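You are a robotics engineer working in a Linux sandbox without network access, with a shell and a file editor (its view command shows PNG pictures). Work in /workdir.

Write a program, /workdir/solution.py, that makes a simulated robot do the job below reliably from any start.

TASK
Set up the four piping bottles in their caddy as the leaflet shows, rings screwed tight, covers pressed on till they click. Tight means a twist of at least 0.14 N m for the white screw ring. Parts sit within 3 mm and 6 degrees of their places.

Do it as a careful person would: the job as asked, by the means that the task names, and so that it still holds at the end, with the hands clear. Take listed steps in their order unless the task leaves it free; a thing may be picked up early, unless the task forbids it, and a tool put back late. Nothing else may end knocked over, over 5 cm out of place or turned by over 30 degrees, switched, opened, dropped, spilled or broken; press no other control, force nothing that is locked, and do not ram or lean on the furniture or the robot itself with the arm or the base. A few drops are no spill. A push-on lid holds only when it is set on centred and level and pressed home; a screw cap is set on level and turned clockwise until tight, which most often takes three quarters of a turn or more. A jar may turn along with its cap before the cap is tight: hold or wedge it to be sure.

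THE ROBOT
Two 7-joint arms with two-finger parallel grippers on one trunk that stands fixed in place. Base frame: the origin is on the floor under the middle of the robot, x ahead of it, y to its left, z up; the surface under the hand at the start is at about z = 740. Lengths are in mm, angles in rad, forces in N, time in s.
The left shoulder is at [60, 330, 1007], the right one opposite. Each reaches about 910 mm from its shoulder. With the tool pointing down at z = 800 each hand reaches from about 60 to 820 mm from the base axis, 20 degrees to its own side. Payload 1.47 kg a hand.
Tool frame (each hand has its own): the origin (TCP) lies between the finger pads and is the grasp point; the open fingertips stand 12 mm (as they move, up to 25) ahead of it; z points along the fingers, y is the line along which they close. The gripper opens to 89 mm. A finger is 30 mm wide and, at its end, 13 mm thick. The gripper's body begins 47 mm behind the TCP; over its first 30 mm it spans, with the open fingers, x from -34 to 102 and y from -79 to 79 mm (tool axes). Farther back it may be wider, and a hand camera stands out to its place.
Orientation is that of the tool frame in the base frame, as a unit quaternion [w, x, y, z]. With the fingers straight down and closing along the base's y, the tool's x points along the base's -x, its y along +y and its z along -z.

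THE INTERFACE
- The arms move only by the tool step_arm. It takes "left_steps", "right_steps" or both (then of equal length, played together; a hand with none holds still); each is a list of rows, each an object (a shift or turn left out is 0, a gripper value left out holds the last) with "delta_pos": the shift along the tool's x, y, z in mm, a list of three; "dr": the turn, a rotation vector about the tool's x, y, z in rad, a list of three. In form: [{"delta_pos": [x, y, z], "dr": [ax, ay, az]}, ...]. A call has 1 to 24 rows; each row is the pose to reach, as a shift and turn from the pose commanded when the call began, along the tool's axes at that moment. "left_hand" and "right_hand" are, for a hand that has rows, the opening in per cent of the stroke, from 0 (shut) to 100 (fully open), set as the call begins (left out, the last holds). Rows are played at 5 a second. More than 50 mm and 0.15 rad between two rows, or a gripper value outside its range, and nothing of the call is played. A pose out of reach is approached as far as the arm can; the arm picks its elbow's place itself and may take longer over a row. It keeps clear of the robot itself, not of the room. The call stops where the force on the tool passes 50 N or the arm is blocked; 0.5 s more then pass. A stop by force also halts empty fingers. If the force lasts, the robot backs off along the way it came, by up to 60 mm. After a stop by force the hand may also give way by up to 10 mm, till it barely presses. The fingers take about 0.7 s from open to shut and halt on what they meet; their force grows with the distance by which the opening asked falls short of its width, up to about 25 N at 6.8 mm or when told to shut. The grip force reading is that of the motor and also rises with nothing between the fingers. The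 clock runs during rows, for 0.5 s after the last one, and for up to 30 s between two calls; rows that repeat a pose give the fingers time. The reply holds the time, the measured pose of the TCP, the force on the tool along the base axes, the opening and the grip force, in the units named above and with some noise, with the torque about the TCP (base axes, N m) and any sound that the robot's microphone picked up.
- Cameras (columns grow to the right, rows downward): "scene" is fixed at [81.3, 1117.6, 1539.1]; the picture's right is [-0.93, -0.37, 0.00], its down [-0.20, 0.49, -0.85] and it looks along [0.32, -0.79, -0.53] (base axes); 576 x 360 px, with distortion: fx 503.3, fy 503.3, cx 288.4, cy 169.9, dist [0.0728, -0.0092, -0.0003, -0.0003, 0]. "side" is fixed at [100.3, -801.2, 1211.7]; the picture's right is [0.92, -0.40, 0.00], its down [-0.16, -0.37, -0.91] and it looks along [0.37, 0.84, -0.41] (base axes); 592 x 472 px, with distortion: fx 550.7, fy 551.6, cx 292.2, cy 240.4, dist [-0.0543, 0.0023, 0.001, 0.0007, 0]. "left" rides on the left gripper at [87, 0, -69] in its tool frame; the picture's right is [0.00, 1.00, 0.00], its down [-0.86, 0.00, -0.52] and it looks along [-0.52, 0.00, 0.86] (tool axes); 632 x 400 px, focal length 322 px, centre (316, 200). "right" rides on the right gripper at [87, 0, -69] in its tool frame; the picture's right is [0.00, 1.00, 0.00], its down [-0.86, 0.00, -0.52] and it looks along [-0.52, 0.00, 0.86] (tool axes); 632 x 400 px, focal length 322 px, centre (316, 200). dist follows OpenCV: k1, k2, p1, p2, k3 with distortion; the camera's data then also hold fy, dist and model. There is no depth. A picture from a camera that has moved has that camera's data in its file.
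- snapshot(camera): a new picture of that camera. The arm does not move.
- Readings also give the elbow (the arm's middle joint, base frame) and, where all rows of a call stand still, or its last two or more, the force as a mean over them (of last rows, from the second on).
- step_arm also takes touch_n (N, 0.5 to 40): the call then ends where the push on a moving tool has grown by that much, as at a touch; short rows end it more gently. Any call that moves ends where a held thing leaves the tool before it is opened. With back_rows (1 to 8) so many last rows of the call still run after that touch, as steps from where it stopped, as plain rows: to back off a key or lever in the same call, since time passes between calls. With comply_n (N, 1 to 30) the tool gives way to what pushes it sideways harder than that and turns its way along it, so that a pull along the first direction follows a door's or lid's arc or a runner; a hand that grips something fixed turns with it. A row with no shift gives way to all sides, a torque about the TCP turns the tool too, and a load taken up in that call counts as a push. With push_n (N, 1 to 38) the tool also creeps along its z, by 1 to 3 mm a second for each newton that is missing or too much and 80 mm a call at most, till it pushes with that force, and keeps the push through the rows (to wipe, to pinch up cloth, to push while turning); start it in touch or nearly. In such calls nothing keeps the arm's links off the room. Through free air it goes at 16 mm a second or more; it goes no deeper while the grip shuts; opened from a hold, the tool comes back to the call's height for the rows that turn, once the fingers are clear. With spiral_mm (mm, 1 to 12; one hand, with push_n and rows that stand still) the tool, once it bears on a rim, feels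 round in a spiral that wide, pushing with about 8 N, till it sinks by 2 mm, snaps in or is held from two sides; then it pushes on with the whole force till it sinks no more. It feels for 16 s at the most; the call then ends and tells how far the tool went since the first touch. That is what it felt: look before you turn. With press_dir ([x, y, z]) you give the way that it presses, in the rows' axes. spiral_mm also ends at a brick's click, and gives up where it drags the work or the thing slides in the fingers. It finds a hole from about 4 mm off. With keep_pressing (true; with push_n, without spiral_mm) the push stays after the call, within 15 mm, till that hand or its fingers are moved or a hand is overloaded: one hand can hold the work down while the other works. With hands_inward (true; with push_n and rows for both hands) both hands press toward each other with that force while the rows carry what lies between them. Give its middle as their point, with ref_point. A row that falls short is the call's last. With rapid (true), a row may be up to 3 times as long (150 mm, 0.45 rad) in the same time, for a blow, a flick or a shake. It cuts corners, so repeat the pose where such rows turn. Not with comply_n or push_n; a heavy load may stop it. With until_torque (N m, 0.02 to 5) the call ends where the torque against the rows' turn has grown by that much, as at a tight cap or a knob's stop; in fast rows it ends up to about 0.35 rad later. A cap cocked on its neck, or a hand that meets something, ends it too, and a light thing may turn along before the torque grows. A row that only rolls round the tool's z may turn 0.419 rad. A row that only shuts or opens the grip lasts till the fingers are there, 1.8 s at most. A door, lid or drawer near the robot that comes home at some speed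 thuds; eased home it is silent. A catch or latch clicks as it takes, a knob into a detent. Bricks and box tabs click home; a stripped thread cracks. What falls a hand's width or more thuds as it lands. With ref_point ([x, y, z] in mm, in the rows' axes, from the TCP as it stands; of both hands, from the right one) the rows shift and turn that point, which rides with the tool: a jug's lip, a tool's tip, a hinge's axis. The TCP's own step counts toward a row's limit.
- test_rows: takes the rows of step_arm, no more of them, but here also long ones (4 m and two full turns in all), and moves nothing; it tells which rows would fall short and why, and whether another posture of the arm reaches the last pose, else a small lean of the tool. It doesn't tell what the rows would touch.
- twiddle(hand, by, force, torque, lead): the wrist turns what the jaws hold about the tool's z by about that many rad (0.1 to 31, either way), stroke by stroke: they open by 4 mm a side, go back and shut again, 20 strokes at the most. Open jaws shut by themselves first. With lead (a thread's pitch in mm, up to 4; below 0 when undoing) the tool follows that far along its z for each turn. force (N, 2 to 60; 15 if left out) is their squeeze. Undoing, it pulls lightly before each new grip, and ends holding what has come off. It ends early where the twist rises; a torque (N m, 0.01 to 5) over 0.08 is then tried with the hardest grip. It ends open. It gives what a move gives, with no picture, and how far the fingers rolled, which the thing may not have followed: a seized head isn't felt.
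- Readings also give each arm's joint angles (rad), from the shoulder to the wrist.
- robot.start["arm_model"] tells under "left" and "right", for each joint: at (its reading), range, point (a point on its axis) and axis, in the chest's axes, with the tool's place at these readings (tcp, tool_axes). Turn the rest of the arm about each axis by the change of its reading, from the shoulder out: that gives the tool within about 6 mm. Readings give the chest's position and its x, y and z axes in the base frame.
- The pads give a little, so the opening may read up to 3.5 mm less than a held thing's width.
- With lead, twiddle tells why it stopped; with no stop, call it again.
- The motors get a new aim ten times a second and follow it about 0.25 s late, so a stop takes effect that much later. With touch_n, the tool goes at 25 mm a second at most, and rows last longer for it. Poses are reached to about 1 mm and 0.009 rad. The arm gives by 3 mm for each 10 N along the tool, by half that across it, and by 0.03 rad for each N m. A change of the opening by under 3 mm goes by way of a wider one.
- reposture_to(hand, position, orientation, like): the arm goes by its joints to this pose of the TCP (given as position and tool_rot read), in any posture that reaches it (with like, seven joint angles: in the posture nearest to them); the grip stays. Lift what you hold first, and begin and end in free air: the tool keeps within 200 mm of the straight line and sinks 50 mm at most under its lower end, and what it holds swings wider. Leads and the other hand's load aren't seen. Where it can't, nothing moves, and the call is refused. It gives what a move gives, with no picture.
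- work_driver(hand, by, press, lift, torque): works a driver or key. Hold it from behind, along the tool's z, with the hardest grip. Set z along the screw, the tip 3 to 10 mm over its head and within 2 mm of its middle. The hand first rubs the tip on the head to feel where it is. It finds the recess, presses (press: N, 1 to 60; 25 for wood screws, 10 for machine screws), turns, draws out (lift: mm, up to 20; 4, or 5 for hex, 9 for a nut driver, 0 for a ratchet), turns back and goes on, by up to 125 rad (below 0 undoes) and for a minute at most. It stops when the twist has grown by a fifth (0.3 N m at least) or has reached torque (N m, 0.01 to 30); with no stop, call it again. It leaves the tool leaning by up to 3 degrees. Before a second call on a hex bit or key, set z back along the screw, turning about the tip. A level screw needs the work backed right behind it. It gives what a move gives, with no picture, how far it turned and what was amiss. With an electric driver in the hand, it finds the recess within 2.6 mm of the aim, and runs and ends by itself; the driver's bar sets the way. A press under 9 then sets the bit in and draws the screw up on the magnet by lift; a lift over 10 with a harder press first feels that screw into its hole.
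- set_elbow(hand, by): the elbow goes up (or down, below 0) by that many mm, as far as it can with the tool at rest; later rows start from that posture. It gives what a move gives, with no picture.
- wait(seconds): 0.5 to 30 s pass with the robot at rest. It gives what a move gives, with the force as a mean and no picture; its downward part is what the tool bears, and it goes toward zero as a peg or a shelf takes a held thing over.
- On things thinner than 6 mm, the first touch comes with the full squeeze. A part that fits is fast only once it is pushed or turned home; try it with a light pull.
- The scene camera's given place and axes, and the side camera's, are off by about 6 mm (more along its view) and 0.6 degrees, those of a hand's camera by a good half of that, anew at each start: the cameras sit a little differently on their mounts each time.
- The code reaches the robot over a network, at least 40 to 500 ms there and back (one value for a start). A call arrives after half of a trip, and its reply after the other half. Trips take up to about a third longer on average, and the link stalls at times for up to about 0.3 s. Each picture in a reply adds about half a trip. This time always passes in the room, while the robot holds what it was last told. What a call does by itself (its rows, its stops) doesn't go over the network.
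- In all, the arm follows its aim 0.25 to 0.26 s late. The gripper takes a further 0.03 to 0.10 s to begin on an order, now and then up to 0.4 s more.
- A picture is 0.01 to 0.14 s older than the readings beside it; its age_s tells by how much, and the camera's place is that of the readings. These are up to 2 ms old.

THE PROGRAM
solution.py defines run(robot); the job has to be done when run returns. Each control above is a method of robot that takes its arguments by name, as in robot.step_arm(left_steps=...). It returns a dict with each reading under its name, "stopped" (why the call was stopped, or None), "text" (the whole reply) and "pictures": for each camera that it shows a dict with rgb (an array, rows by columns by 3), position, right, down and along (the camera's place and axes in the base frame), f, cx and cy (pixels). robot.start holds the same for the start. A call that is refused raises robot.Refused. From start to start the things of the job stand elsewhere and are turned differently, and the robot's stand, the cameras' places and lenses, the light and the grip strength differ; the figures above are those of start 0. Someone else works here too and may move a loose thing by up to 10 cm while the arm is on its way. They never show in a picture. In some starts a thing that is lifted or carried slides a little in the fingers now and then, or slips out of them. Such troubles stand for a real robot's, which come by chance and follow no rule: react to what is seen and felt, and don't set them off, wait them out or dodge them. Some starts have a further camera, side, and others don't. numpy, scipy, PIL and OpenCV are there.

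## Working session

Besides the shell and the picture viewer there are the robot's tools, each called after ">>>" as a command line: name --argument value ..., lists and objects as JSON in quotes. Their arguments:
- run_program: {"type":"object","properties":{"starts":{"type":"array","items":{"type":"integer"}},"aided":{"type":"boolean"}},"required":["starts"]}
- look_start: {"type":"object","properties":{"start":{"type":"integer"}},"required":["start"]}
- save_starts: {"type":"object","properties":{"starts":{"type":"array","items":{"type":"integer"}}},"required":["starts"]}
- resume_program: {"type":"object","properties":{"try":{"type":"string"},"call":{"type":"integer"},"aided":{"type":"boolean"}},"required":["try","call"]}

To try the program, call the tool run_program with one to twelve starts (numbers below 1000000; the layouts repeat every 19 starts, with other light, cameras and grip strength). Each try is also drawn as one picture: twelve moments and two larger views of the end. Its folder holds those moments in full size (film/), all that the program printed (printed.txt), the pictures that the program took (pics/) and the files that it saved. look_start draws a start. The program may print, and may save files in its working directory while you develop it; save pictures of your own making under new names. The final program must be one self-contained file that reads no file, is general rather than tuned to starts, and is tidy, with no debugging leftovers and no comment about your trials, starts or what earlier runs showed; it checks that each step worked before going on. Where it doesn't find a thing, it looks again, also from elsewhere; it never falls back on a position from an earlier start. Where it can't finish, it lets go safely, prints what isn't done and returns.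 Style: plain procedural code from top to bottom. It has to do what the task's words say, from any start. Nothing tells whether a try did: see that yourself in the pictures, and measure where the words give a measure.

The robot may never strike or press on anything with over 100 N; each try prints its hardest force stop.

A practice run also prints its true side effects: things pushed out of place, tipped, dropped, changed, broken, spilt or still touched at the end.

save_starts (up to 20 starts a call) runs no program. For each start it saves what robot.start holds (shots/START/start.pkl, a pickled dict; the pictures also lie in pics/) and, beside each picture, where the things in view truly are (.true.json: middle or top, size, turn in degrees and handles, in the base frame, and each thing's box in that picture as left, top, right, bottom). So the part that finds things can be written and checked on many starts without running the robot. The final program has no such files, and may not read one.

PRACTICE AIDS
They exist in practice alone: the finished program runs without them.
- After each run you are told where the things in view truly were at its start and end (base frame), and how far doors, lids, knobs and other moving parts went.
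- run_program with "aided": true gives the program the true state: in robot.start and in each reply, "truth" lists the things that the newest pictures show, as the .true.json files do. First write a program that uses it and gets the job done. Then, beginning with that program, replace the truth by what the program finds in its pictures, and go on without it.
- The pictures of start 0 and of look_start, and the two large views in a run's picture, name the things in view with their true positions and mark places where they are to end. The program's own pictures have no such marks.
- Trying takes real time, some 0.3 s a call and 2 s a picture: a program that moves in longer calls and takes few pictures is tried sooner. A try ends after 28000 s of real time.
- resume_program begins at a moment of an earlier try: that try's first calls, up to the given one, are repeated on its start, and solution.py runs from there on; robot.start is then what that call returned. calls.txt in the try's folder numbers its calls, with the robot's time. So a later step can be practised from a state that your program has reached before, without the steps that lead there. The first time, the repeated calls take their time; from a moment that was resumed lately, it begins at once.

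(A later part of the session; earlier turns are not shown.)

```bash
cd /workdir; cat src/e_finding.py src/f_planning.py
```

```text
# ---------------------------------------------------------------- finding things

def set_mounts(mounts, views):
    world["mount"] = dict(mounts)
    for view in views:
        aim_view(view)


def find_caddy(views, area, mounts=False):
    """The caddy, or None; with mounts, the cameras' mounts are measured on it too."""
    given, tried = dict(world["mount"]), []
    for guess in itertools.islice(propose("caddy", STANCES["caddy"][0], layers(views, area), area), 6):
        for flip in (0, np.pi):
            set_mounts(given, views)
            near = views_of(guess, views, 10)
            caddy = fit(dict(guess, R=guess["R"] @ turn(UP * flip)), near, [6, 6, 0.1, 0, 0, 0.03],
                        (12, 6, 4, 3, 2), stacked(), mounts)
            tried.append((support(caddy, near, stacked()), caddy, world["mount"]))
    score, caddy, found_mounts = max(tried, key=lambda row: row[0], default=(0, None, given))
    set_mounts(found_mounts if score > 0.4 else given, views)
    return caddy if score > 0.4 else None


def calibrate(robot, views):
    """Measures how the cameras sit on the hands, by looking at the caddy from all round; tells if that worked."""
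    caddy, more = world["caddy"], []
    for hand in ("right", "left"):
        angles = zip((0.4, 1.6, 2.9, 4.2, 5.4), (0.0, 0.4, -0.15, 0.4, -0.15))
        more += look_from(robot, hand, [viewpoint(hand, point_of(caddy, UP * CADDY_SIZE[2]), turned, lean, world["table"] + 200)
                                        for turned, lean in angles])
    world["caddy"] = fit(caddy, more + views_of(caddy, views, 8), [5, 5, 0.3, 0, 0, 0.03],
                         (21, 12, 6, 4, 3, 2, 1.5), mounts=True)
    set_mounts(world["mount"], views)
    return all(support(world["caddy"], [view for view in more if view["hand"] == hand]) > 0.55 for hand in SIDE)


def read_pockets(views):
    """Notes which pocket is for which flavour, by the colour of the strip beside it."""
    caddy = world["caddy"]
    strips = [[(x + along, STRIP_Y, CADDY_SIZE[2]) for along in np.linspace(-20, 20, 9)] for x in POCKET_X]
    misfits = [list(colour_misfits(caddy, views_of(caddy, views, 10), strip).values()) for strip in strips]
    world["pockets"] = {FLAVOURS[k]: POCKET_X[pocket] for pocket, k in zip(*optimize.linear_sum_assignment(np.square(misfits)))}


def stacked():
    """The parts that are set up in the caddy."""
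    return [part for stack in world["stacks"].values() for part in stack]


def near_to(thing, points, margin):
    """Which points lie in the box or cylinder round a thing, widened by margin."""
    local = (points - middle(thing)) @ thing["R"]
    if thing["kind"] in ("caddy", "bottle"):
        size = CADDY_SIZE if thing["kind"] == "caddy" else (44, 44, height("bottle"))
        return np.all(np.abs(local) < np.array(size) / 2 + margin, axis=-1)
    return ((np.hypot(local[..., 0], local[..., 1]) < SHAPES[thing["kind"]]["wall"][0][1] + margin)
            & (np.abs(local[..., 2]) < height(thing["kind"]) / 2 + margin))


def is_sure(thing):
    return thing["score"] >= SURE[thing["kind"]]


def screens(thing):
    """The tall things that may hide a thing."""
    return stacked() + [other for other in world["things"] if other["kind"] == "bottle" and is_sure(other)
                        and not near_to(other, middle(thing), 0)]


def judged(guess, views):
    """A guess fitted to the views from several sides, with its flavour and a score for how sure it is."""
    kind, lying = guess["kind"], is_lying(guess)
    near, others, tried = views_of(guess, views, 5), screens(guess), []
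    shifts = [(0, 0, 0)] + [(4, 0, 0), (-4, 0, 0), (0, 4, 0), (0, -4, 0)] * int(lying)
    for shift, flip in itertools.product(shifts, (0, np.pi) if kind in ("ring", "cover") else (0,)):
        axes = guess["R"] @ turn([0, flip, 0])
        thing = dict(guess, R=axes, p=middle(guess) + shift - axes[:, 2] * height(kind) / 2)
        thing = fit(thing, near, [3, 3, 2.5, 0.04 * lying, 0.04 * lying, 0.15], (4, 2.5, 1.5), others)
        tried.append((support(thing, near, others) - 0.02 * (axes[2, 2] < -0.7), thing))
        if tried[0][0] < 0.22:
            break
    score, thing = max(tried, key=lambda row: row[0])
    misfits = colour_misfits(thing, near)
    flavour = min(misfits, key=misfits.get)
    return dict(thing, flavour=flavour, score=score - 0.5 * max(misfits[flavour] - 0.25, 0))


def clash(thing, other):
    """Whether two finds can't both be true."""
    if thing.get("flavour") and (thing["kind"], thing["flavour"]) == (other["kind"], other.get("flavour")):
        return True
    return near_to(thing, middle(other), 5) or near_to(other, middle(thing), 5)


def note(thing):
    """Enters a find among the loose parts, unless something surer speaks against it."""
    rivals = [other for other in world["things"] if clash(thing, other)]
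    if thing["score"] > max([0.25] + [other["score"] for other in rivals]) and not any(
            clash(thing, other) for other in [world["caddy"]] + stacked()):
        world["things"] = [other for other in world["things"] if not clash(thing, other)] + [thing]


def forget(part):
    world["things"] = [other for other in world["things"] if other is not part]


def known_things():
    return [world["caddy"]] + stacked() + list(filter(is_sure, world["things"]))


def is_plausible(guess):
    """Whether a part could be there: within an arm's reach, and not inside a known thing."""
    return (np.linalg.norm((guess["p"] - SHOULDER[nearest_hand(guess["p"])])[:2]) < 800
            and not any(clash(guess, other) for other in known_things()))


def take_stock(views, area, count, wanted=None):
    """Brings the loose parts and the clutter in an area up to date, from up to count guesses for each stance.

    The search for a kind ends when its set is complete, unless it is the wanted kind.
    """
    for thing in list(world["things"]):
        x, y, _ = middle(thing)
        seen = [view for view in views_of(thing, views, 5) if match(thing, view, screens(thing)) is not None]
        if area[0] < x < area[1] and area[2] < y < area[3] and len(seen) > 1:
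            forget(thing)
            note(judged(thing, views))
    layer = layers(views, area)
    for kind in SURE:
        for stance in STANCES[kind]:
            guesses = filter(is_plausible, propose(kind, stance, layer, area))
            for _ in range(count):
                complete = kind != wanted and sum(thing["kind"] == kind for thing in known_things()) >= len(FLAVOURS)
                guess = None if complete else next(guesses, None)
                if guess is None:
                    break
                note(judged(guess, views))
    update_clutter(relief(views))


def update_clutter(points):
    """Adds points to the clutter, and takes out of it what belongs to known things or is stray."""
    points = np.unique(np.round(np.vstack([world["clutter"], points]) / 2) * 2, axis=0)
    points = points[~np.any([near_to(thing, points, 13) for thing in known_things()], axis=0)]
    world["clutter"] = points[spatial.KDTree(points).query(points, 5)[0][:, -1] < 6]


def look_round(robot, point):
    """Takes stock of the neighbourhood of a point from three sides."""
    hand = nearest_hand(point)
    views = look_from(robot, hand, [viewpoint(hand, point, turned, lean, world["table"] + 200)
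                                    for turned, lean in ((1.7, 0.0), (0.4, 0.2), (0.4, -0.25))])
    if len(views) > 1:
        take_stock(views, (point[0] - 130, point[0] + 130, point[1] - 130, point[1] + 130), 15)
    log('round', point, [show(t) for t in world["things"] if np.linalg.norm(middle(t) - point) < 130])


def find(robot, kind, flavour, failed):
    """A loose part for this flavour's bottle, as just seen from close by; None if it can't be found.

    Sure, upright parts at which no grip has failed come first, then the doubtful ones, then new surveys.
    """
    def misses(part, spots):
        return sum(np.linalg.norm((middle(part) - spot[:3])[:2]) < 35 for spot in spots)

    def rank(part):
        if not is_sure(part):
            return 0, 0, part["score"]
        return 1, -misses(part, failed) - is_lying(part), part["p"][1]

    for shift in (None, 70.0, -70.0):
        if shift:
            take_stock(survey(robot, shift), WORKSPACE, 120, kind)
            log('survey', [show(t) for t in world["things"]])
        spots = []
        for _ in range(10):
            parts = [part for part in parts_for(kind, flavour)
                     if (is_sure(part) or not misses(part, spots)) and (shift or misses(part, failed) < 3)]
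            if not parts:
                break
            spots.append(middle(max(parts, key=rank)))
            look_round(robot, spots[-1])
            for part in sorted(parts_for(kind, flavour), key=lambda part: -part["score"]):
                if misses(part, spots[-1:]) and part["score"] > 0.85 * SURE[kind]:
                    part["score"] = max(part["score"], SURE[kind])
                    update_clutter(np.zeros((0, 3)))
                    return part
    return None


def parts_for(kind, flavour):
    return [part for part in world["things"] if part["kind"] == kind and part["flavour"] in (None, flavour)]


def find_caddy_again(robot, hand):
    """Looks for the caddy round its last known place with a free hand, and moves its stacks along with it."""
    old = world["caddy"]
    x, y, z = point_of(old, UP * CADDY_SIZE[2])
    views = look_from(robot, hand, [viewpoint(hand, (x + dx, y + dy, z), 0.4, 0.15, world["table"] + CRUISE)
                                    for dx, dy in ((-70, -90), (70, -90), (70, 90), (-70, 90))])
    stacks, world["stacks"] = world["stacks"], {}
    new = find_caddy(views, (x - 180, x + 180, y - 180, y + 180))
    world["stacks"] = stacks
    if new is not None:
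        move_caddy(new)
    return new is not None


def move_caddy(new):
    old, world["caddy"] = world["caddy"], new
    for part in stacked():
        part["p"], part["R"] = point_of(new, (part["p"] - old["p"]) @ old["R"]), new["R"] @ old["R"].T @ part["R"]


# ---------------------------------------------------------------- planning

def box_points(box, spacing):
    """Points on the faces of a box (x0, x1, y0, y1, z0, z1)."""
    lines = [np.linspace(low, high, 2 + int((high - low) / spacing)) for low, high in zip(box[::2], box[1::2])]
    points = np.array(list(itertools.product(*lines)))
    return points[np.any((points == box[::2]) | (points == box[1::2]), axis=1)]


@functools.lru_cache(None)
def hand_points(gap):
    """Points on the hand and wrist, in the tool frame."""
    span = 64 + gap / 6
    body = [(-18, 18, -span, span, -110, -47), (-36, 36, -44, 44, -130, -47), (36, 104, -30, 30, -110, -47),
            (-48, 48, -48, 48, -290, -130)]
    return np.vstack([box_points(box, 8) for box in finger_boxes(gap)] + [box_points(box, 18) for box in body])


def skin(thing):
    """Points on a thing's outside."""
    if thing["kind"] == "caddy":
        length, width, top = CADDY_SIZE
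        return point_of(thing, box_points((-length / 2, length / 2, -width / 2, width / 2, 0, top), 6))
    wall = np.array(SHAPES[thing["kind"]]["wall"]).T
    return point_of(thing, np.vstack([girdle(z, np.interp(z, wall[0], wall[1]), np.interp(z, wall[0], wall[2]), 5)[0]
                                      for z in np.linspace(0, wall[0, -1], 2 + int(wall[0, -1] / 5))]))


def obstacles(ignored=(), ignored_height=0.0):
    """A search tree of points on all that stands on the table, the clutter filled down to it."""
    clutter = world["clutter"][world["clutter"][:, 2] > world["table"] + ignored_height]
    clutter = np.vstack([clutter - UP * drop for drop in np.arange(4.0, 200.0, 6.0)])
    things = [thing for thing in known_things() if not any(thing is other for other in ignored)]
    return spatial.KDTree(np.vstack([clutter[clutter[:, 2] > world["table"] + 2]] + [skin(thing) for thing in things]))


def clearance(tree, pose, gap):
    """How near the hand comes to an obstacle at this pose; counted up to 30 mm."""
    points = pose[:3] + hand_points(round(gap)) @ tool_axes(pose).T
    return min(30.0, tree.query(points, distance_upper_bound=30)[0].min())


def lowest(pose, gap):
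    return pose[2] + (hand_points(round(gap)) @ tool_axes(pose)[2]).min()


def carry_height(kind):
    return world["table"] + (CRUISE if kind == "bottle" else CRUISE - 25)


def pose_cost(hand, pose, kind, tree, gap, slack=0.0):
    """How awkward a pose is to come down to; infinite if the hand can't come within slack of it."""
    over = at_height(pose, carry_height(kind))
    if not (in_reach(hand, pose) and in_reach(hand, over)):
        return np.inf
    (joints, elbow, wrist), room = posture(hand, pose), clearance(tree, pose, gap)
    if abs(posture(hand, over)[0][6] - joints[6]) > 1 or tree.query(np.linspace(wrist, elbow, 6))[0].min() < 75:
        return np.inf
    if room < 2.5 and (not slack or clearance(tree, raised(pose, slack), gap) < 2.5):
        return np.inf
    return 300 / max(room, 2.5) + 3 * abs(joints[6] + 2.1) + 150 * max(joints[3] - 2.9, 0)


def in_tool(part, place, axes):
    """A part's pose in the frame of a tool."""
    return dict(part, R=axes.T @ part["R"], p=(part["p"] - place) @ axes, held=True)


def in_base(grip, place, axes):
    return dict(grip, R=axes @ grip["R"], p=place + axes @ grip["p"])


def upright_lean(grip):
    """The lean of the hand at which the held part is upright; infinite if it is held by its ends."""
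    x, y, z = grip["R"][:, 2]
    return np.arctan2(x, -z) if abs(y) < 0.5 else np.inf


def seat_point(kind, flavour):
    """Where a part's foot comes to rest on this flavour's stack."""
    if kind == "bottle":
        return point_of(world["caddy"], (world["pockets"][flavour], 0, POCKET_FLOOR))
    return world["stacks"][flavour][0]["p"] + UP * SEAT[kind]


def seat_pose(grip, flavour, yaw):
    """The hand's pose, at about this yaw, that has the held part on its seat."""
    pose = np.array([0, 0, 0, yaw, upright_lean(grip)])
    if grip["kind"] == "bottle":
        pose[3] += wrap(heading(world["caddy"]) - heading(in_base(grip, pose[:3], tool_axes(pose))), np.pi / 2)
    pose[:3] = seat_point(grip["kind"], flavour) - tool_axes(pose) @ grip["p"]
    return pose


def plan_seat(hand, grip, flavour, tree):
    """The cost of the best pose for putting the held part on its seat, and that pose."""
    kind = grip["kind"]
    if abs(upright_lean(grip)) > 0.5:
        return np.inf, None
    yaws = heading(world["caddy"]) + np.arange(0, 2 * np.pi, np.pi / (2 if kind == "bottle" else 6))
    poses = [seat_pose(grip, flavour, yaw) for yaw in yaws]
    return min(((pose_cost(hand, pose, kind, tree, WIDTH[kind] + 10), pose) for pose in poses), key=lambda row: row[0])


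def grips_for(part):
    """The ways to close the fingers on a part: the pose, the width held, and how much higher would still do."""
    kind, axis, floor = part["kind"], part["R"][:, 2], skin(part)[:, 2].min()
    along, yaw = GRIP_HEIGHT[kind], np.arctan2(axis[1], axis[0])
    if is_lying(part):
        steepest, spare = 0.12 if kind == "nozzle" else 0.45, middle(part)[2] - floor - 4
        leans = (0, -0.24, 0.24, -steepest, steepest)
        width = BOTTLE_DIAGONAL if kind == "bottle" and np.abs(part["R"][2, :2]).min() > 0.4 else WIDTH[kind]
        ways = [(point_of(part, UP * (along + 2.5)), yaw + k * np.pi, width, min(spare, 8)) for k in (0, 1)]
        for k, aside in itertools.product((-1, 1), (-7, 0, 7) if kind in ("ring", "cover") else ()):
            point = middle(part) + aside * unit(np.cross(UP, axis))
            ways.append((point, yaw + k * np.pi / 2, height(kind), spare + 4))
    else:
        leans = (0, -0.15, 0.15, -0.3, 0.3, -0.45, 0.45)
        point = point_of(part, UP * (along if axis[2] > 0 else height(kind) - along))
        ways = [(point, heading(part) + yaw, WIDTH[kind], 3)
                for yaw in np.arange(0, 2 * np.pi, np.pi / (2 if kind == "bottle" else 12))]
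    for (point, yaw, width, slack), lean in itertools.product(ways, leans):
        pose = np.array([*point, yaw, lean])
        pose[:3] -= PAD * tool_axes(pose)[:, 2]
        yield raised(pose, max(0, floor + 2 - lowest(pose, width))), width, slack


def righting_lean(grip, lean, excess=0.0):
    """The lean that takes a part picked up at this lean a step toward upright; None if there is none."""
    wanted = upright_lean(grip)
    if wanted < np.inf and abs(wrap(wanted - lean)) > 2.4:
        wanted = lean + np.pi / 2
    possible = np.clip(wanted, *LEAN_RANGE)
    return possible if abs(wanted - possible) <= RIGHTING[grip["kind"]] + excess else None


def plan_pick(part, flavour, failed, cramped=False):
    """The best way to take a part, or None; poses like the failed ones are avoided.

    For a cramped part, low clutter counts as something that the fingers can ease aside.
    """
    kind, plans, seat_costs = part["kind"], [], {}
    tree, seat_tree = obstacles([part], 45 * cramped), obstacles([part] + world["stacks"][flavour])
    for hand, (pose, width, slack) in itertools.product(SIDE, grips_for(part)):
        cost, gap = min((pose_cost(hand, pose, kind, tree, width + 2 * play, slack) + 100 / play, width + 2 * play)
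                        for play in ((4,) if cramped else (4, 7, 12)))
        if cost == np.inf or (cramped and (pose[4] or width != WIDTH[kind])):
            continue
        grip = in_tool(part, pose[:3], tool_axes(pose))
        if part["R"][2, 2] < 0.7:
            cost += 70 * (righting_lean(grip, pose[4]) is None) + 30 * (width != WIDTH[kind])
        else:
            if (hand, pose[4]) not in seat_costs:
                seat_costs[hand, pose[4]] = min(plan_seat(hand, grip, flavour, seat_tree)[0], 120)
            cost += seat_costs[hand, pose[4]]
        cost += 80 * abs(pose[4]) + sum(100 * (abs(wrap(pose[3] - other[3], np.pi)) < 0.5) + 15 * (pose[4] == other[4])
                                        for other in failed if np.linalg.norm(pose[:2] - other[:2]) < 25)
        plans.append({"cost": cost, "hand": hand, "pose": pose, "width": width, "gap": gap, "slack": slack, "cramped": cramped})
    if plans or cramped:
        return min(plans, key=lambda plan: plan["cost"], default=None)
    return plan_pick(part, flavour, failed, True)


def room_at(spots, tree):
    """How much free table there is round each spot."""
    return np.minimum(tree.query(spots)[0], spatial.KDTree(world["clutter"]).query(spots)[0])


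def righting_cost(part, tree):
    """The cost of the best grip from which a part can be turned toward upright; 0 if it is upright."""
    if part["R"][2, 2] > 0.7:
        return 0
    return min([150] + [pose_cost(hand, pose, part["kind"], tree, width + 14, slack)
                        for pose, width, slack in grips_for(part) for hand in SIDE
                        if righting_lean(in_tool(part, pose[:3], tool_axes(pose)), pose[4]) is not None])


def plan_put_down(hand, grip, lean, flavour):
    """Poses for setting the held part down with room to take it again and its seat within reach, the best first."""
    kind, tree, plans = grip["kind"], obstacles(), []
    shoulder = SHOULDER[nearest_hand(seat_point("bottle", flavour))]
    spots = np.array(list(itertools.product(np.arange(250, 700, 25), np.arange(-450, 451, 25), [world["table"] + 4])))
    spots = spots[world["ground"].find_simplex(spots[:, :2]) >= 0]
    room = room_at(spots, tree)
    costs = 4000 / np.clip(room, 1, 100) + np.maximum(np.linalg.norm((spots - shoulder)[:, :2], axis=1) - 600, 0)
    for turned in (0.4, 0.9, 1.4, 1.9, -1.9, -1.4, -0.9, -0.4):
        for cost, spot in zip(costs[room > 35], spots[room > 35]):
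            pose = np.array([*spot, np.arctan2(*(spot - SHOULDER[hand])[1::-1]) + SIDE[hand] * turned, lean])
            part = in_base(grip, pose[:3], tool_axes(pose))
            pose[:2] += (spot - middle(part))[:2]
            pose[2] += spot[2] - min(skin(part)[:, 2].min(), lowest(pose, grip["width"]))
            sideways = 12 * abs(lean * turned)
            plans.append((cost + sideways + pose_cost(hand, raised(pose, 4), kind, tree, grip["width"] + 20), pose))
    plans = [(cost + 2 * righting_cost(in_base(grip, pose[:3] - 4 * UP, tool_axes(pose)), tree), pose)
             for cost, pose in sorted(plans, key=lambda plan: plan[0])[:200] if cost < np.inf]
    return [pose for _, pose in sorted(plans, key=lambda plan: plan[0])]


def plan_sweep(part):
    """How to push a part into the open: the hand, its pose with the shut fingers behind the part, and the shift; or None."""
    tree, own, plans = obstacles([part]), spatial.KDTree(skin(part)), []
    for angle in np.arange(0, 2 * np.pi, np.pi / 12):
        way = np.array([np.cos(angle), np.sin(angle), 0, 0, 0])
        path = middle(part) + np.outer((0.25, 0.5, 0.75, 1), SWEEP * way[:3])
        room, astray = room_at(path, tree), np.linalg.norm(path[-1, :2] - world["ground"].points.mean(0))
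        for quarter, lean in itertools.product(range(4), (0, -0.25, 0.25, -0.5)):
            pose = np.array([*middle(part), angle + quarter * np.pi / 2, lean])
            pose[:3] -= tip_length(0) * tool_axes(pose)[:, 2]
            pose = raised(pose, own.mins[2] + 2 - lowest(pose, 0))
            while clearance(own, pose, 0) < 5:
                pose -= 3 * way
            for hand in SIDE:
                cost = max(pose_cost(hand, pose + share * SWEEP * way, part["kind"], tree, 0) for share in (0, 0.5, 1))
                cost += 1500 / min(room[-1], 60) + 1000 / room.min() + 0.5 * astray + 40 * abs(lean)
                plans.append((cost, hand, pose, SWEEP * way))
    cost, *plan = min(plans, key=lambda plan: plan[0])
    return plan if cost < np.inf else None
```

```bash
cd /workdir; cat src/g_handling.py src/h_run.py
```

```text
# ---------------------------------------------------------------- handling

def holds(hand, grip):
    return abs(reading(hand, "finger_gap") - grip["width"]) < 4.5


def is_loaded(hand):
    return reading(hand, "gripper_force") > 10 and reading(hand, "finger_gap") > 5


def held(hand, grip):
    """The held part, in the base frame."""
    pose, axes = measured(hand)
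    return in_base(grip, pose[:3], axes)


def lower(robot, hand, goal, touch=4.0, stride=5.0, gap=None):
    """Feels the way to a pose; returns how far above it the hand has come to rest."""
    stopped = move(robot, hand, goal, gap, stride, touch_n=touch)
    log('lower', hand, 'left %.1f' % (measured(hand)[0][2] - goal[2]), stopped and stopped[:50], reading(hand, "ft_force"))
    return measured(hand)[0][2] - goal[2]


def rise(robot, hand, by, stride=40.0):
    move(robot, hand, raised(measured(hand)[0], by), stride=stride)


def let_go(robot, hand, gap):
    """Opens the fingers and draws them straight up, clear of the part."""
    set_gap(robot, hand, gap)
    rise(robot, hand, 70, 10)


def release(robot, hand):
    """If the hand holds something, feels straight down till that rests, and lets go."""
    if is_loaded(hand):
        lower(robot, hand, at_height(measured(hand)[0], world["table"]))
        let_go(robot, hand, reading(hand, "finger_gap") + 15)


def measure_grip(hand, grip, view):
    """Corrects the held part's pose in the tool frame, in case it has slid or swung, from a view."""
    axes, tried = np.kron(np.eye(2), view["tool"]), []
    spread = axes @ np.diag(np.square([4, 0.5, 4, 0.02, 0.12, 0.02])) @ axes.T
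    for slide, swing in ((0, 0), (5, 0), (10, 0), (16, 0), (0, -0.2), (0, 0.2)):
        swung = turn([0, swing, 0])
        part = held(hand, dict(grip, R=swung @ grip["R"], p=UP * PAD + swung @ (grip["p"] - UP * PAD)))
        part = fit(dict(part, p=part["p"] - UP * slide), [view], spread, (8, 4, 3, 2, 1.5))
        tried.append((match(part, view) - 0.02 * bool(slide or swing), part))
    score, part = max(tried, key=lambda row: row[0])
    log('grip', '%.2f' % score, in_tool(part, view["tcp"], view["tool"])["p"], 'was', grip["p"], 'axis', 100 * part["R"][:, 2] @ view["tool"], 'was', 100 * grip["R"][:, 2])
    keep('grip', view, [part])
    if score > 0.25:
        grip.update(in_tool(part, view["tcp"], view["tool"]))


def make_room(robot, hand, pose, gap):
    """Sets the shut fingers down just over a cramped part and spreads them, to ease its neighbours aside."""
    set_gap(robot, hand, 0)
    lower(robot, hand, pose, 2.5, 2.0)
    rise(robot, hand, 1.5)
    for opening in (gap / 2, gap, gap + 8, gap + 16, gap):
        set_gap(robot, hand, opening)
        log('spread', reading(hand, "finger_gap"), reading(hand, "ft_force"), measured(hand)[0][:3])


def straddle(robot, hand, pose, plan, to_ground):
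    """Feels the open fingers down both sides of a part; returns the pose to shut them at, or None."""
    for gap in plan["gap"] + np.array([0, 6, 12]):
        short = lower(robot, hand, pose, 3.0, 3.0, gap)
        if to_ground and not world["reading"]["stopped"]:
            short = lower(robot, hand, raised(pose, -6), 2.5, 1.0) - 6
        if short < 1.5 or not world["reading"]["stopped"] or gap > plan["gap"] + 10:
            break
        rise(robot, hand, 3)
    if short > plan["slack"] + 2:
        return None
    if world["reading"]["stopped"]:
        pose = raised(pose, short + 0.5 + tip_length(plan["width"]) - tip_length(gap))
    move(robot, hand, pose)
    settle(robot, hand, pose)
    return pose


def pick(robot, part, plan):
    """Takes a part and lifts it; returns its pose in the tool frame, or None with the hand empty."""
    kind, hand, pose, gap = part["kind"], plan["hand"], plan["pose"], plan["gap"]
    hover = raised(pose, skin(part)[:, 2].max() + 25 - lowest(pose, gap))
    if not travel(robot, hand, at_height(pose, carry_height(kind)), gap) or lower(robot, hand, hover) > 5:
        return None
    view = look(robot, hand)
    seen = fit(part, [view], [3, 3, 0.5, 0, 0, 0.05], (8, 4, 2, 1.5), screens(part))
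    shift, score = middle(seen) - middle(part), match(seen, view, screens(part))
    log('hover', show(part), 'shift', shift, 'match', score)
    keep('hover', view, [seen])
    if np.linalg.norm(shift) > 8 or (score is not None and score < 0.8 * SURE[kind]):
        return None
    pose = pose + [*shift[:2], 0, wrap(heading(seen) - heading(part)) * (is_lying(part) or kind == "bottle"), 0]
    settle(robot, hand, at_height(pose, hover[2]))
    if plan["cramped"]:
        make_room(robot, hand, pose, gap)
    pose = straddle(robot, hand, pose, plan, is_lying(part))
    if pose is None:
        return None
    set_gap(robot, hand, 0)
    place, axes = measured(hand)
    grip = dict(in_tool(seen, place[:3], axes), width=plan["width"])
    grip["p"][1] -= middle(grip)[1]
    log('closed', reading(hand, "finger_gap"), reading(hand, "gripper_force"), place[:3] - pose[:3], reading(hand, "ft_force"))
    if not holds(hand, grip):
        let_go(robot, hand, gap)
        return None
    rise(robot, hand, 25, 5)
    if holds(hand, grip):
        move(robot, hand, at_height(pose, carry_height(kind)), stride=20)
    if holds(hand, grip):
        return grip
    release(robot, hand)
    return None


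def touch_down(robot, hand, grip, pose):
    """Carries the held part to a pose on the table; tells whether it bears on the table there."""
    over = at_height(pose, carry_height(grip["kind"]))
    log('put down', pose * [1, 1, 1, 57.3, 57.3], posture(hand, pose)[0])
    if not travel(robot, hand, over) or not holds(hand, grip):
        return False
    move(robot, hand, raised(pose, 70), stride=20)
    if lower(robot, hand, raised(pose, 8)) < 6 and lower(robot, hand, raised(pose, -12), 2.5, 1.5) < 21:
        log('down', reading(hand, "joint angles"))
        return True
    move(robot, hand, over)
    return False


def put_down(robot, hand, grip, flavour):
    """Sets the held part down on a free spot, upright if it can be turned so."""
    kind, lean = grip["kind"], measured(hand)[0][4]
    measure_grip(hand, grip, look(robot, hand))
    leans = [lean for lean in (righting_lean(grip, lean, 0.25), lean) if lean is not None]
    poses = (pose for lean in leans for pose in plan_put_down(hand, grip, lean, flavour)[:15:3])
    landed = any(holds(hand, grip) and touch_down(robot, hand, grip, pose) for pose in poses)
    centre = middle(held(hand, grip))
    if landed:
        set_gap(robot, hand, grip["width"] + 20)
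        pose, axes = measured(hand)
        move(robot, hand, pose - np.append(15 * axes[:, 2], [0, 0]), stride=5)
        rise(robot, hand, 70, 10)
    release(robot, hand)
    note(dict(posed(kind, (*centre[:2], world["table"] + height(kind) / 2)), flavour=grip["flavour"], score=SURE[kind]))


def locate_seat(flavour, view, carried=()):
    """Corrects the place of the caddy, or of this flavour's bottle once it is in; tells whether it is still there."""
    stack = world["stacks"][flavour]
    old = stack[0] if stack else world["caddy"]
    others = [part for part in stacked() if part is not old] + list(carried)
    new = fit(old, [view], [2, 2, 0.3, 0, 0, 0.02], (8, 4, 2, 1.5), others)
    score = match(new, view, others)
    log('seat', new["kind"], new["p"] - old["p"], score)
    keep('seat', view, [new], others)
    if score is None or score < 0.3:
        return score is None
    if not stack:
        move_caddy(new)
    for part in stack[::-1]:
        part["p"] = part["p"] + new["p"] - old["p"]
    return True


def check_nozzle(flavour, view, ring):
    """Strikes the nozzle off this flavour's stack if the view shows that it has come off."""
    nozzle = world["stacks"][flavour][-1]
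    others = [part for part in stacked() if part is not nozzle] + [ring]
    score = match(fit(nozzle, [view], [0.5, 0.5, 1.5, 0, 0, 0], (4, 2, 1.5), others), view, others)
    log('nozzle there', score)
    if score is not None and score < 0.27:
        world["stacks"][flavour].pop()


def is_due(kind, flavour):
    return len(world["stacks"][flavour]) == STEPS.index(kind)


def line_up(robot, hand, grip, flavour, pose):
    """Lowers the held part to just over its seat, by sight; returns the pose that seats it, or None."""
    kind, view = grip["kind"], look(robot, hand)
    if not locate_seat(flavour, view, [held(hand, grip)]):
        return None
    if kind == "ring":
        check_nozzle(flavour, view, held(hand, grip))
    for _ in range(3):
        lower(robot, hand, raised(seat_pose(grip, flavour, pose[3]), ENTRY[kind] + 35))
        view = look(robot, hand)
        if not holds(hand, grip):
            return None
        before = seat_pose(grip, flavour, pose[3])
        measure_grip(hand, grip, view)
        if not locate_seat(flavour, view, [held(hand, grip)]):
            return None
        pose = seat_pose(grip, flavour, pose[3])
        if np.linalg.norm(pose[:3] - before[:3]) < 4 and abs(pose[4] - before[4]) < 0.06:
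            break
    settle(robot, hand, raised(pose, ENTRY[kind] + 8))
    return pose


def insert(robot, hand, grip, flavour):
    """Puts the held part on its seat and lets go; tells whether it did."""
    kind = grip["kind"]
    for _ in range(4):
        cost, pose = plan_seat(hand, grip, flavour, obstacles(world["stacks"][flavour]))
        if cost == np.inf or not holds(hand, grip):
            return False
        if not travel(robot, hand, at_height(pose, carry_height(kind))) or not holds(hand, grip):
            return False
        pose, snaps = line_up(robot, hand, grip, flavour, pose), world["snaps"]
        if not (is_due(kind, flavour) and holds(hand, grip)):
            return False
        if pose is None:
            find_caddy_again(robot, other_hand(hand))
            continue
        short = lower(robot, hand, raised(pose, -5), 6.0 if kind == "bottle" else 3.5, 3.0) - 5
        if holds(hand, grip) and short < (11 if kind == "cover" else 4):
            let_go(robot, hand, WIDTH[kind] + 10)
            grip["fast"] = kind != "ring" and (kind != "cover" or world["snaps"] > snaps)
            return True
        rise(robot, hand, 45, 10)
    return False


def seated(robot, hand, kind, flavour):
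    """The part on its seat as the hand's camera sees it, from two sides if need be; None if it isn't there."""
    others = [part for name, stack in world["stacks"].items() if name != flavour for part in stack]
    guess = {"kind": kind, "flavour": flavour if kind in ("bottle", "cover") else None,
             "p": seat_point(kind, flavour), "R": world["caddy"]["R"], "sunk": 40 * (kind == "bottle")}
    spread = [1.5, 1.5, 0.3, 0, 0, 0.03] if kind == "bottle" else [0.3, 0.3, 4, 0, 0, 0]
    for turned in (0, 1.2):
        if turned:
            travel(robot, hand, at_height(measured(hand)[0], carry_height(kind)) + [0, 0, 0, turned, 0])
        view = look(robot, hand)
        part = fit(guess, [view], spread, (8, 4, 2, 1.5), others)
        log('seated', kind, part["p"] - guess["p"], match(part, view, others))
        keep('seated', view, [part], others)
        if (match(part, view, others) or 0) > 0.27:
            return part
    return None


def sweep(robot, part):
    """Sets the shut fingers down behind a part that can't be gripped where it is, and pushes it into the open."""
    plan = plan_sweep(part)
    log('sweep', plan and (plan[0], plan[1] * [1, 1, 1, 57.3, 57.3], plan[2]))
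    if plan is None:
        return
    hand, pose, shift = plan
    if travel(robot, hand, at_height(pose, carry_height(part["kind"])), 0) and lower(robot, hand, raised(pose, 50)) < 5:
        settle(robot, hand, raised(pose, 50))
        if lower(robot, hand, raised(pose, 4), 3.0, 3.0) < 3:
            lower(robot, hand, raised(pose, -6), 2.5, 1.0)
        rise(robot, hand, 2)
        start = measured(hand)[0]
        move(robot, hand, start + shift, stride=3, touch_n=8)
        log('swept', measured(hand)[0] - start, world["reading"]["stopped"])
        part["p"] = part["p"] + (measured(hand)[0] - start)[:3]
        move(robot, hand, raised(measured(hand)[0] - 0.1 * shift, 2), stride=5)
        rise(robot, hand, 60, 10)


def take(robot, part, flavour, failed):
    """Picks a part up the best way; returns the hand and the grip, or None twice with the try noted as failed."""
    plan = plan_pick(part, flavour, failed)
    log('plan', plan and (plan["hand"], plan["pose"] * [1, 1, 1, 57.3, 57.3], plan["gap"], plan["width"], plan["cramped"], 'room %.1f' % clearance(obstacles([part]), plan["pose"], plan["gap"])))
    grip = plan and pick(robot, part, plan)
    if grip is not None:
        forget(part)
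        return plan["hand"], grip
    failed.append(plan["pose"] if plan else np.array([*middle(part), 0, 0]))
    if plan is None and part["score"] > SURE[part["kind"]] and (is_lying(part) or part["kind"] != "bottle"):
        sweep(robot, part)
    return None, None


def set_up(robot, kind, flavour):
    """Finds a part and puts it on this flavour's stack, by way of the table if need be."""
    failed = []
    for _ in range(9):
        mark(kind, flavour)
        part = find(robot, kind, flavour, failed) if is_due(kind, flavour) else None
        if part is None:
            return
        hand, grip = take(robot, part, flavour, failed)
        if hand is None:
            continue
        if insert(robot, hand, grip, flavour):
            new = seated(robot, hand, kind, flavour)
            if new is not None:
                world["stacks"][flavour].append(dict(new, fast=grip["fast"]))
                return
        elif is_loaded(hand):
            put_down(robot, hand, dict(grip, width=reading(hand, "finger_gap")), flavour)
        else:
            look_round(robot, at_height(measured(hand)[0], world["table"])[:3])


def come_over(robot, part, flavour, pad_height, gap):
    """Brings an upright hand over a part on a stack; returns it and its pose with the pads at this height on the part."""
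    for _ in range(3):
        tree = obstacles(world["stacks"][flavour])
        poses = [np.array([*part["p"] + UP * (pad_height + PAD), yaw, 0]) for yaw in np.arange(0, 2 * np.pi, 0.2)]
        hand = nearest_hand(part["p"])
        pose = min(poses, key=lambda pose: pose_cost(hand, pose, part["kind"], tree, gap) + 20 * abs(posture(hand, pose)[0][6]))
        if not travel(robot, hand, at_height(pose, carry_height(part["kind"])), gap):
            break
        if locate_seat(flavour, look(robot, hand)):
            pose[:2] = part["p"][:2]
            settle(robot, hand, raised(pose, 45))
            return hand, pose
        find_caddy_again(robot, hand)
    return None, None


def ring_height(robot, hand, ring, flavour):
    """Measures how high a ring sits over the foot of its bottle."""
    view, foot = look(robot, hand), world["stacks"][flavour][0]["p"]
    tried = [fit(dict(ring, p=foot + UP * z), [view], [0.3, 0.3, 3, 0, 0, 0], (6, 4, 2, 1.5))
             for z in np.linspace(TIGHT_RING_SEAT, SEAT["ring"], 3)]
    ring["p"] = max(tried, key=lambda guess: match(guess, view) or 0)["p"]
    log('height', ring["p"] - foot, match(ring, view))
    return ring["p"][2] - foot[2]


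def tighten(robot, ring, flavour):
    """Screws a ring down; tells whether it has taken the torque at the bottom of its thread."""
    mark('tighten', flavour)
    hand, pose = come_over(robot, ring, flavour, GRIP_HEIGHT["ring"], WIDTH["ring"] + 14)
    if hand is None:
        return False
    tight = False
    if lower(robot, hand, pose, stride=4) < 4:
        settle(robot, hand, pose)
        for _ in range(4):
            world["reading"] = robot.twiddle(hand=hand, by=31, force=15, torque=RING_TORQUE, lead=RING_PITCH)
            tight = "rose to the torque" in world["reading"]["text"]
            log('twiddle', [l for l in world["reading"]["text"].split("\n") if not l.startswith(("left", "right", "chest"))], measured(hand)[0][:3] - pose[:3])
            if world["reading"]["stopped"]:
                break
    let_go(robot, hand, WIDTH["ring"] + 14)
    return ring_height(robot, hand, ring, flavour) < TIGHT_RING_SEAT + 3 and tight


def press_home(robot, cover, flavour):
    """Presses on a cover with the shut fingers; tells whether it has snapped home."""
    mark('press', flavour)
    hand, pose = come_over(robot, cover, flavour, height("cover") + tip_length(0) - PAD, 0)
    if hand is None:
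        return False
    snaps = world["snaps"]
    lower(robot, hand, raised(pose, -10), stride=2)
    if world["snaps"] == snaps:
        lower(robot, hand, raised(measured(hand)[0], -20), 22, 1.2)
    rise(robot, hand, 50, 10)
    log('pressed', world["snaps"] > snaps)
    return world["snaps"] > snaps


# ---------------------------------------------------------------- the job

def get_bearings(robot):
    """Finds the caddy, measures the cameras and takes stock of the table; tells whether that worked."""
    for shift in (0.0, 70.0, -70.0):
        views = survey(robot, shift)
        world["caddy"] = find_caddy(views, WORKSPACE, True)
        if world["caddy"] is not None and calibrate(robot, views):
            measure_grey(views)
            read_pockets(views)
            take_stock(views, WORKSPACE, 120)
            world["ground"] = spatial.Delaunay(np.vstack([skin(thing)[::20, :2] for thing in known_things()]))
            log('stock', world["caddy"]["p"], np.degrees(heading(world["caddy"])), [show(t) for t in world["things"]])
            return True
    return False


def is_done(flavour, level):
    stack = world["stacks"][flavour]
    return len(stack) > level and stack[level]["fast"]


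def undone():
    """The level and flavour of each part that is not yet in place and fast."""
    return [(level, flavour) for level in range(len(STEPS)) for flavour in FLAVOURS if not is_done(flavour, level)]


def do_job(robot):
    """Works through the leaflet, and stops at a step that it can't complete."""
    tries = collections.Counter()
    while undone():
        level, flavour = min(undone(), key=lambda job: (job[0], tries[job], -seat_point("bottle", job[1])[1]))
        if tries[level, flavour] == 3:
            return
        tries[level, flavour] += 1
        kind, stack = STEPS[level], world["stacks"][flavour]
        if len(stack) == level:
            set_up(robot, kind, flavour)
        if len(stack) > level and not is_done(flavour, level):
            stack[level]["fast"] = (tighten if kind == "ring" else press_home)(robot, stack[level], flavour)


def run(robot):
    world["reading"] = robot.start
    try:
        if get_bearings(robot):
            do_job(robot)
    except robot.Refused as refusal:
        print(f"The robot refused a call: {refusal}")
    for hand in SIDE:
        release(robot, hand)
        park(robot, hand)
    missing = ", ".join(f"{flavour} {STEPS[level]}" for level, flavour in undone())
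    print(f"Not in place or not fast: {missing}." if missing else "All four bottles are set up.")
```

```bash
cd /workdir; grep -c . runs/030_start108/log.txt; grep -n "=====" runs/030_start108/log.txt | tail -30; grep -h pressed runs/030_*/log.txt | awk '{print $NF}' | sort | uniq -c; grep -c refused runs/030_*/log.txt
```

```text
309
3:[ 109 #77 p34] ===== bottle toffee real 304 cpu 77
12:[ 195 #107 p41] ===== bottle toffee real 388 cpu 83
17:[ 362 #220 p95] ===== bottle chocolate real 1000 cpu 324
25:[ 436 #239 p99] ===== bottle chocolate real 1064 cpu 335
38:[ 506 #276 p106] ===== bottle raspberry real 1144 cpu 345
54:[ 567 #308 p114] ===== bottle pistachio real 1219 cpu 351
67:[ 629 #341 p121] ===== bottle toffee real 1289 cpu 357
83:[ 688 #375 p129] ===== nozzle toffee real 1362 cpu 361
92:[ 746 #408 p136] ===== nozzle toffee real 1437 cpu 371
105:[ 810 #439 p143] ===== nozzle chocolate real 1514 cpu 380
118:[ 868 #470 p150] ===== nozzle raspberry real 1588 cpu 387
131:[ 947 #503 p155] ===== nozzle raspberry real 1693 cpu 401
144:[1014 #539 p162] ===== nozzle pistachio real 1773 cpu 409
157:[1086 #574 p167] ===== nozzle pistachio real 1858 cpu 418
170:[1162 #610 p172] ===== nozzle pistachio real 1948 cpu 430
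183:[1230 #642 p177] ===== nozzle pistachio real 2039 cpu 439
196:[1294 #676 p184] ===== ring toffee real 2116 cpu 447
205:[1362 #712 p191] ===== ring toffee real 2208 cpu 462
219:[1432 #744 p198] ===== tighten toffee real 2290 cpu 474
225:[1572 #758 p200] ===== ring chocolate real 2498 cpu 475
239:[1645 #791 p207] ===== tighten chocolate real 2587 cpu 488
245:[1782 #804 p209] ===== ring raspberry real 2786 cpu 489
259:[1851 #835 p216] ===== tighten raspberry real 2878 cpu 505
265:[1991 #850 p218] ===== ring pistachio real 3084 cpu 505
276:[2253 #996 p286] ===== ring pistachio real 3676 cpu 702
294:[2585 #1176 p373] ===== ring pistachio real 4374 cpu 958
309:[2906 #1344 p453] ===== end real 4906 cpu 1181
     22 True
runs/030_start107/log.txt:0
runs/030_start108/log.txt:0
runs/030_start109/log.txt:0
runs/030_start110/log.txt:0
runs/030_start111/log.txt:1
runs/030_start112/log.txt:5
runs/030_start113/log.txt:0
runs/030_start114/log.txt:0
runs/030_start116/log.txt:0
runs/030_start118/log.txt:15
```

```bash
cd /workdir; cat dev/lg.sh; cat dev/main_drop.py; cat dev/wrap.py
```

```text
#!/bin/bash
# lg.sh run from to : condensed log
awk -v a=${2:-0} -v b=${3:-99999} '{ if (match($0,/#[0-9]+/)) {n=substr($0,RSTART+1,RLENGTH-1)+0}; if (n>=a && n<=b) print }' runs/$1/log.txt | sed -E 's/^\[ *[0-9]+ /[/; s/([0-9]\.[0-9]{2})[0-9]+/\1/g; s/stopped in row [0-9]+ \((left|right) hand\): the force on the t[a-z]*/TOUCH/; s/ +/ /g; s/'"'"'//g' | cut -c1-${W:-170}

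_LIMIT[0] = 8000
_ins, _DROPS, _RNG = insert, {"bottle": 1, "nozzle": 1, "ring": 1, "cover": 1, "caddy": 0}, [None]
def insert(robot, hand, grip, flavour):
    kind = grip["kind"]
    if _RNG[0] is None: _RNG[0] = np.random.default_rng(int(abs(world["caddy"]["p"][0]) * 1000))
    rng = _RNG[0]
    cost, pose = plan_seat(hand, grip, flavour, obstacles(world["stacks"][flavour]))
    if cost < np.inf and _DROPS[kind] and rng.random() < 0.5:
        _DROPS[kind] -= 1
        start = measured(hand)[0]; way = np.append((pose - start)[:2], [0, 0, 0])
        share = rng.uniform(0.0, 0.5)
        if travel(robot, hand, start + share * way):
            move(robot, hand, start + (share + 0.2) * way, FULL_GAP); set_gap(robot, hand, 0)
            log('DROP', kind, measured(hand)[0][:3])
    elif cost < np.inf and _DROPS["caddy"] and rng.random() < 0.06:
        _DROPS["caddy"] = 0
        c = world["caddy"]; a = rng.uniform(0, 6.28)
        move_caddy(dict(c, p=c["p"] + rng.uniform(30, 90) * np.array([np.cos(a), np.sin(a), 0]), R=turn(UP * rng.uniform(-0.15, 0.15)) @ c["R"]))
        log('FAKE CADDY SHIFT', world["caddy"]["p"] - c["p"])
    return _ins(robot, hand, grip, flavour)


# ================================================================ development only
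import pickle as _pk, time as _tm, traceback as _tb
np.set_printoptions(precision=1, suppress=True, linewidth=220)
_LOG = open('log.txt', 'w'); _N = [0, 0]; _T0 = _tm.time(); _TRUTH = [None]
def log(*a):
    r = world['reading'] or {}
    print('[%4.0f #%d p%d]' % (r.get('clock', 0), _N[1], _N[0]), *a, file=_LOG, flush=True)
class _Spy:
    def __init__(s, robot): s.r = robot; s.n = 0
    def __getattr__(s, k):
        f = getattr(s.r, k)
        if k in ('start', 'Refused'): return f
        def call(**kw):
            r = f(**kw); s.n += 1; _N[1] = s.n
            if r.get('truth'): _TRUTH[0] = r['truth']
            if k == 'snapshot':
                _N[0] += 1; c = kw['camera']
                d = dict(r['pictures'][c]); d['jpg'] = cv2.imencode('.png', d.pop('rgb'))[1]; d['truth'] = r.get('truth'); d['cam'] = c; d['mount'] = dict(world['mount'])
                d['read'] = {a: b for a, b in world['reading'].items() if a not in ('pictures', 'truth', 'arm_model')}
                _pk.dump(d, open('s%03d_%s.pkl' % (_N[0], c), 'wb'))
            elif k != 'test_rows':
                ex = [l[:170 if "of reach" in l else 70] for l in r['text'].split('\n') if l and not l.startswith(('left_', 'right_', 'chest', 'clock', 'left joints', 'right joints', 'truth'))]
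                h = kw.get('hand') or ('left' if 'left_steps' in kw else 'right')
                print('#%d p%d [%5.0f] %s %s' % (s.n, _N[0], r['clock'], k, h), np.array(r[h + '_position']), 'F', r[h + '_ft_force'], 'gap', r[h + '_finger_gap'], {a: b for a, b in kw.items() if 'steps' not in a}, ex, file=_CALLS, flush=True)
            return r
        return call
_CALLS = open('moves.txt', 'w')

def show(t):
    return '%s%s%s%.2f(%.0f,%.0f,%.0f)' % (t['kind'][0], 'ULD'[int(round(np.degrees(np.arccos(np.clip(t['R'][2, 2], -1, 1))) / 90))], (t.get('flavour') or '')[:2], t.get('score', 0), *middle(t))
def keep(tag, view, things, others=()):
    _pk.dump((things, list(others)), open('k%03d_%s.pk' % (_N[0], tag), 'wb'))
_MARKS = {}; _LIMIT = [5000, 9]
def mark(*a):
    _MARKS[a] = _MARKS.get(a, 0) + 1
    if a != ('end',) and (_tm.time() - _T0 > _LIMIT[0] or _MARKS[a] > _LIMIT[1]):
        mark('end'); raise SystemError('watchdog')
    log('=====', *a, 'real %.0f cpu %.0f' % (_tm.time() - _T0, _tm.process_time()))
    _pk.dump({k: v for k, v in world.items() if k != 'reading'}, open('w%04d.pk' % _N[1], 'wb'))
_gb = get_bearings
def get_bearings(robot):
    import fcntl, os, select, resource
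    if world['caddy'] is not None: return True
    while True:
        for k in range(7):
            f = open('/tmp/slot%d' % k, 'w')
            try: fcntl.flock(f, fcntl.LOCK_EX | fcntl.LOCK_NB)
            except OSError: continue
            r = _gb(robot); f.close(); log('slot', k, 'MB', resource.getrusage(0).ru_maxrss // 1000); return r
        select.select([], [], [], 3)
_run = run
def run(robot):
    robot = _Spy(robot)
    if _STATE:
        import base64, zlib
        world.update(_pk.loads(zlib.decompress(base64.b64decode(_STATE)))); robot.n = _N[1] = _CALL
    try:
        (_MAIN or _run)(robot)
    except Exception:
        log(_tb.format_exc()); raise
    mark('end')
_MAIN = None
```

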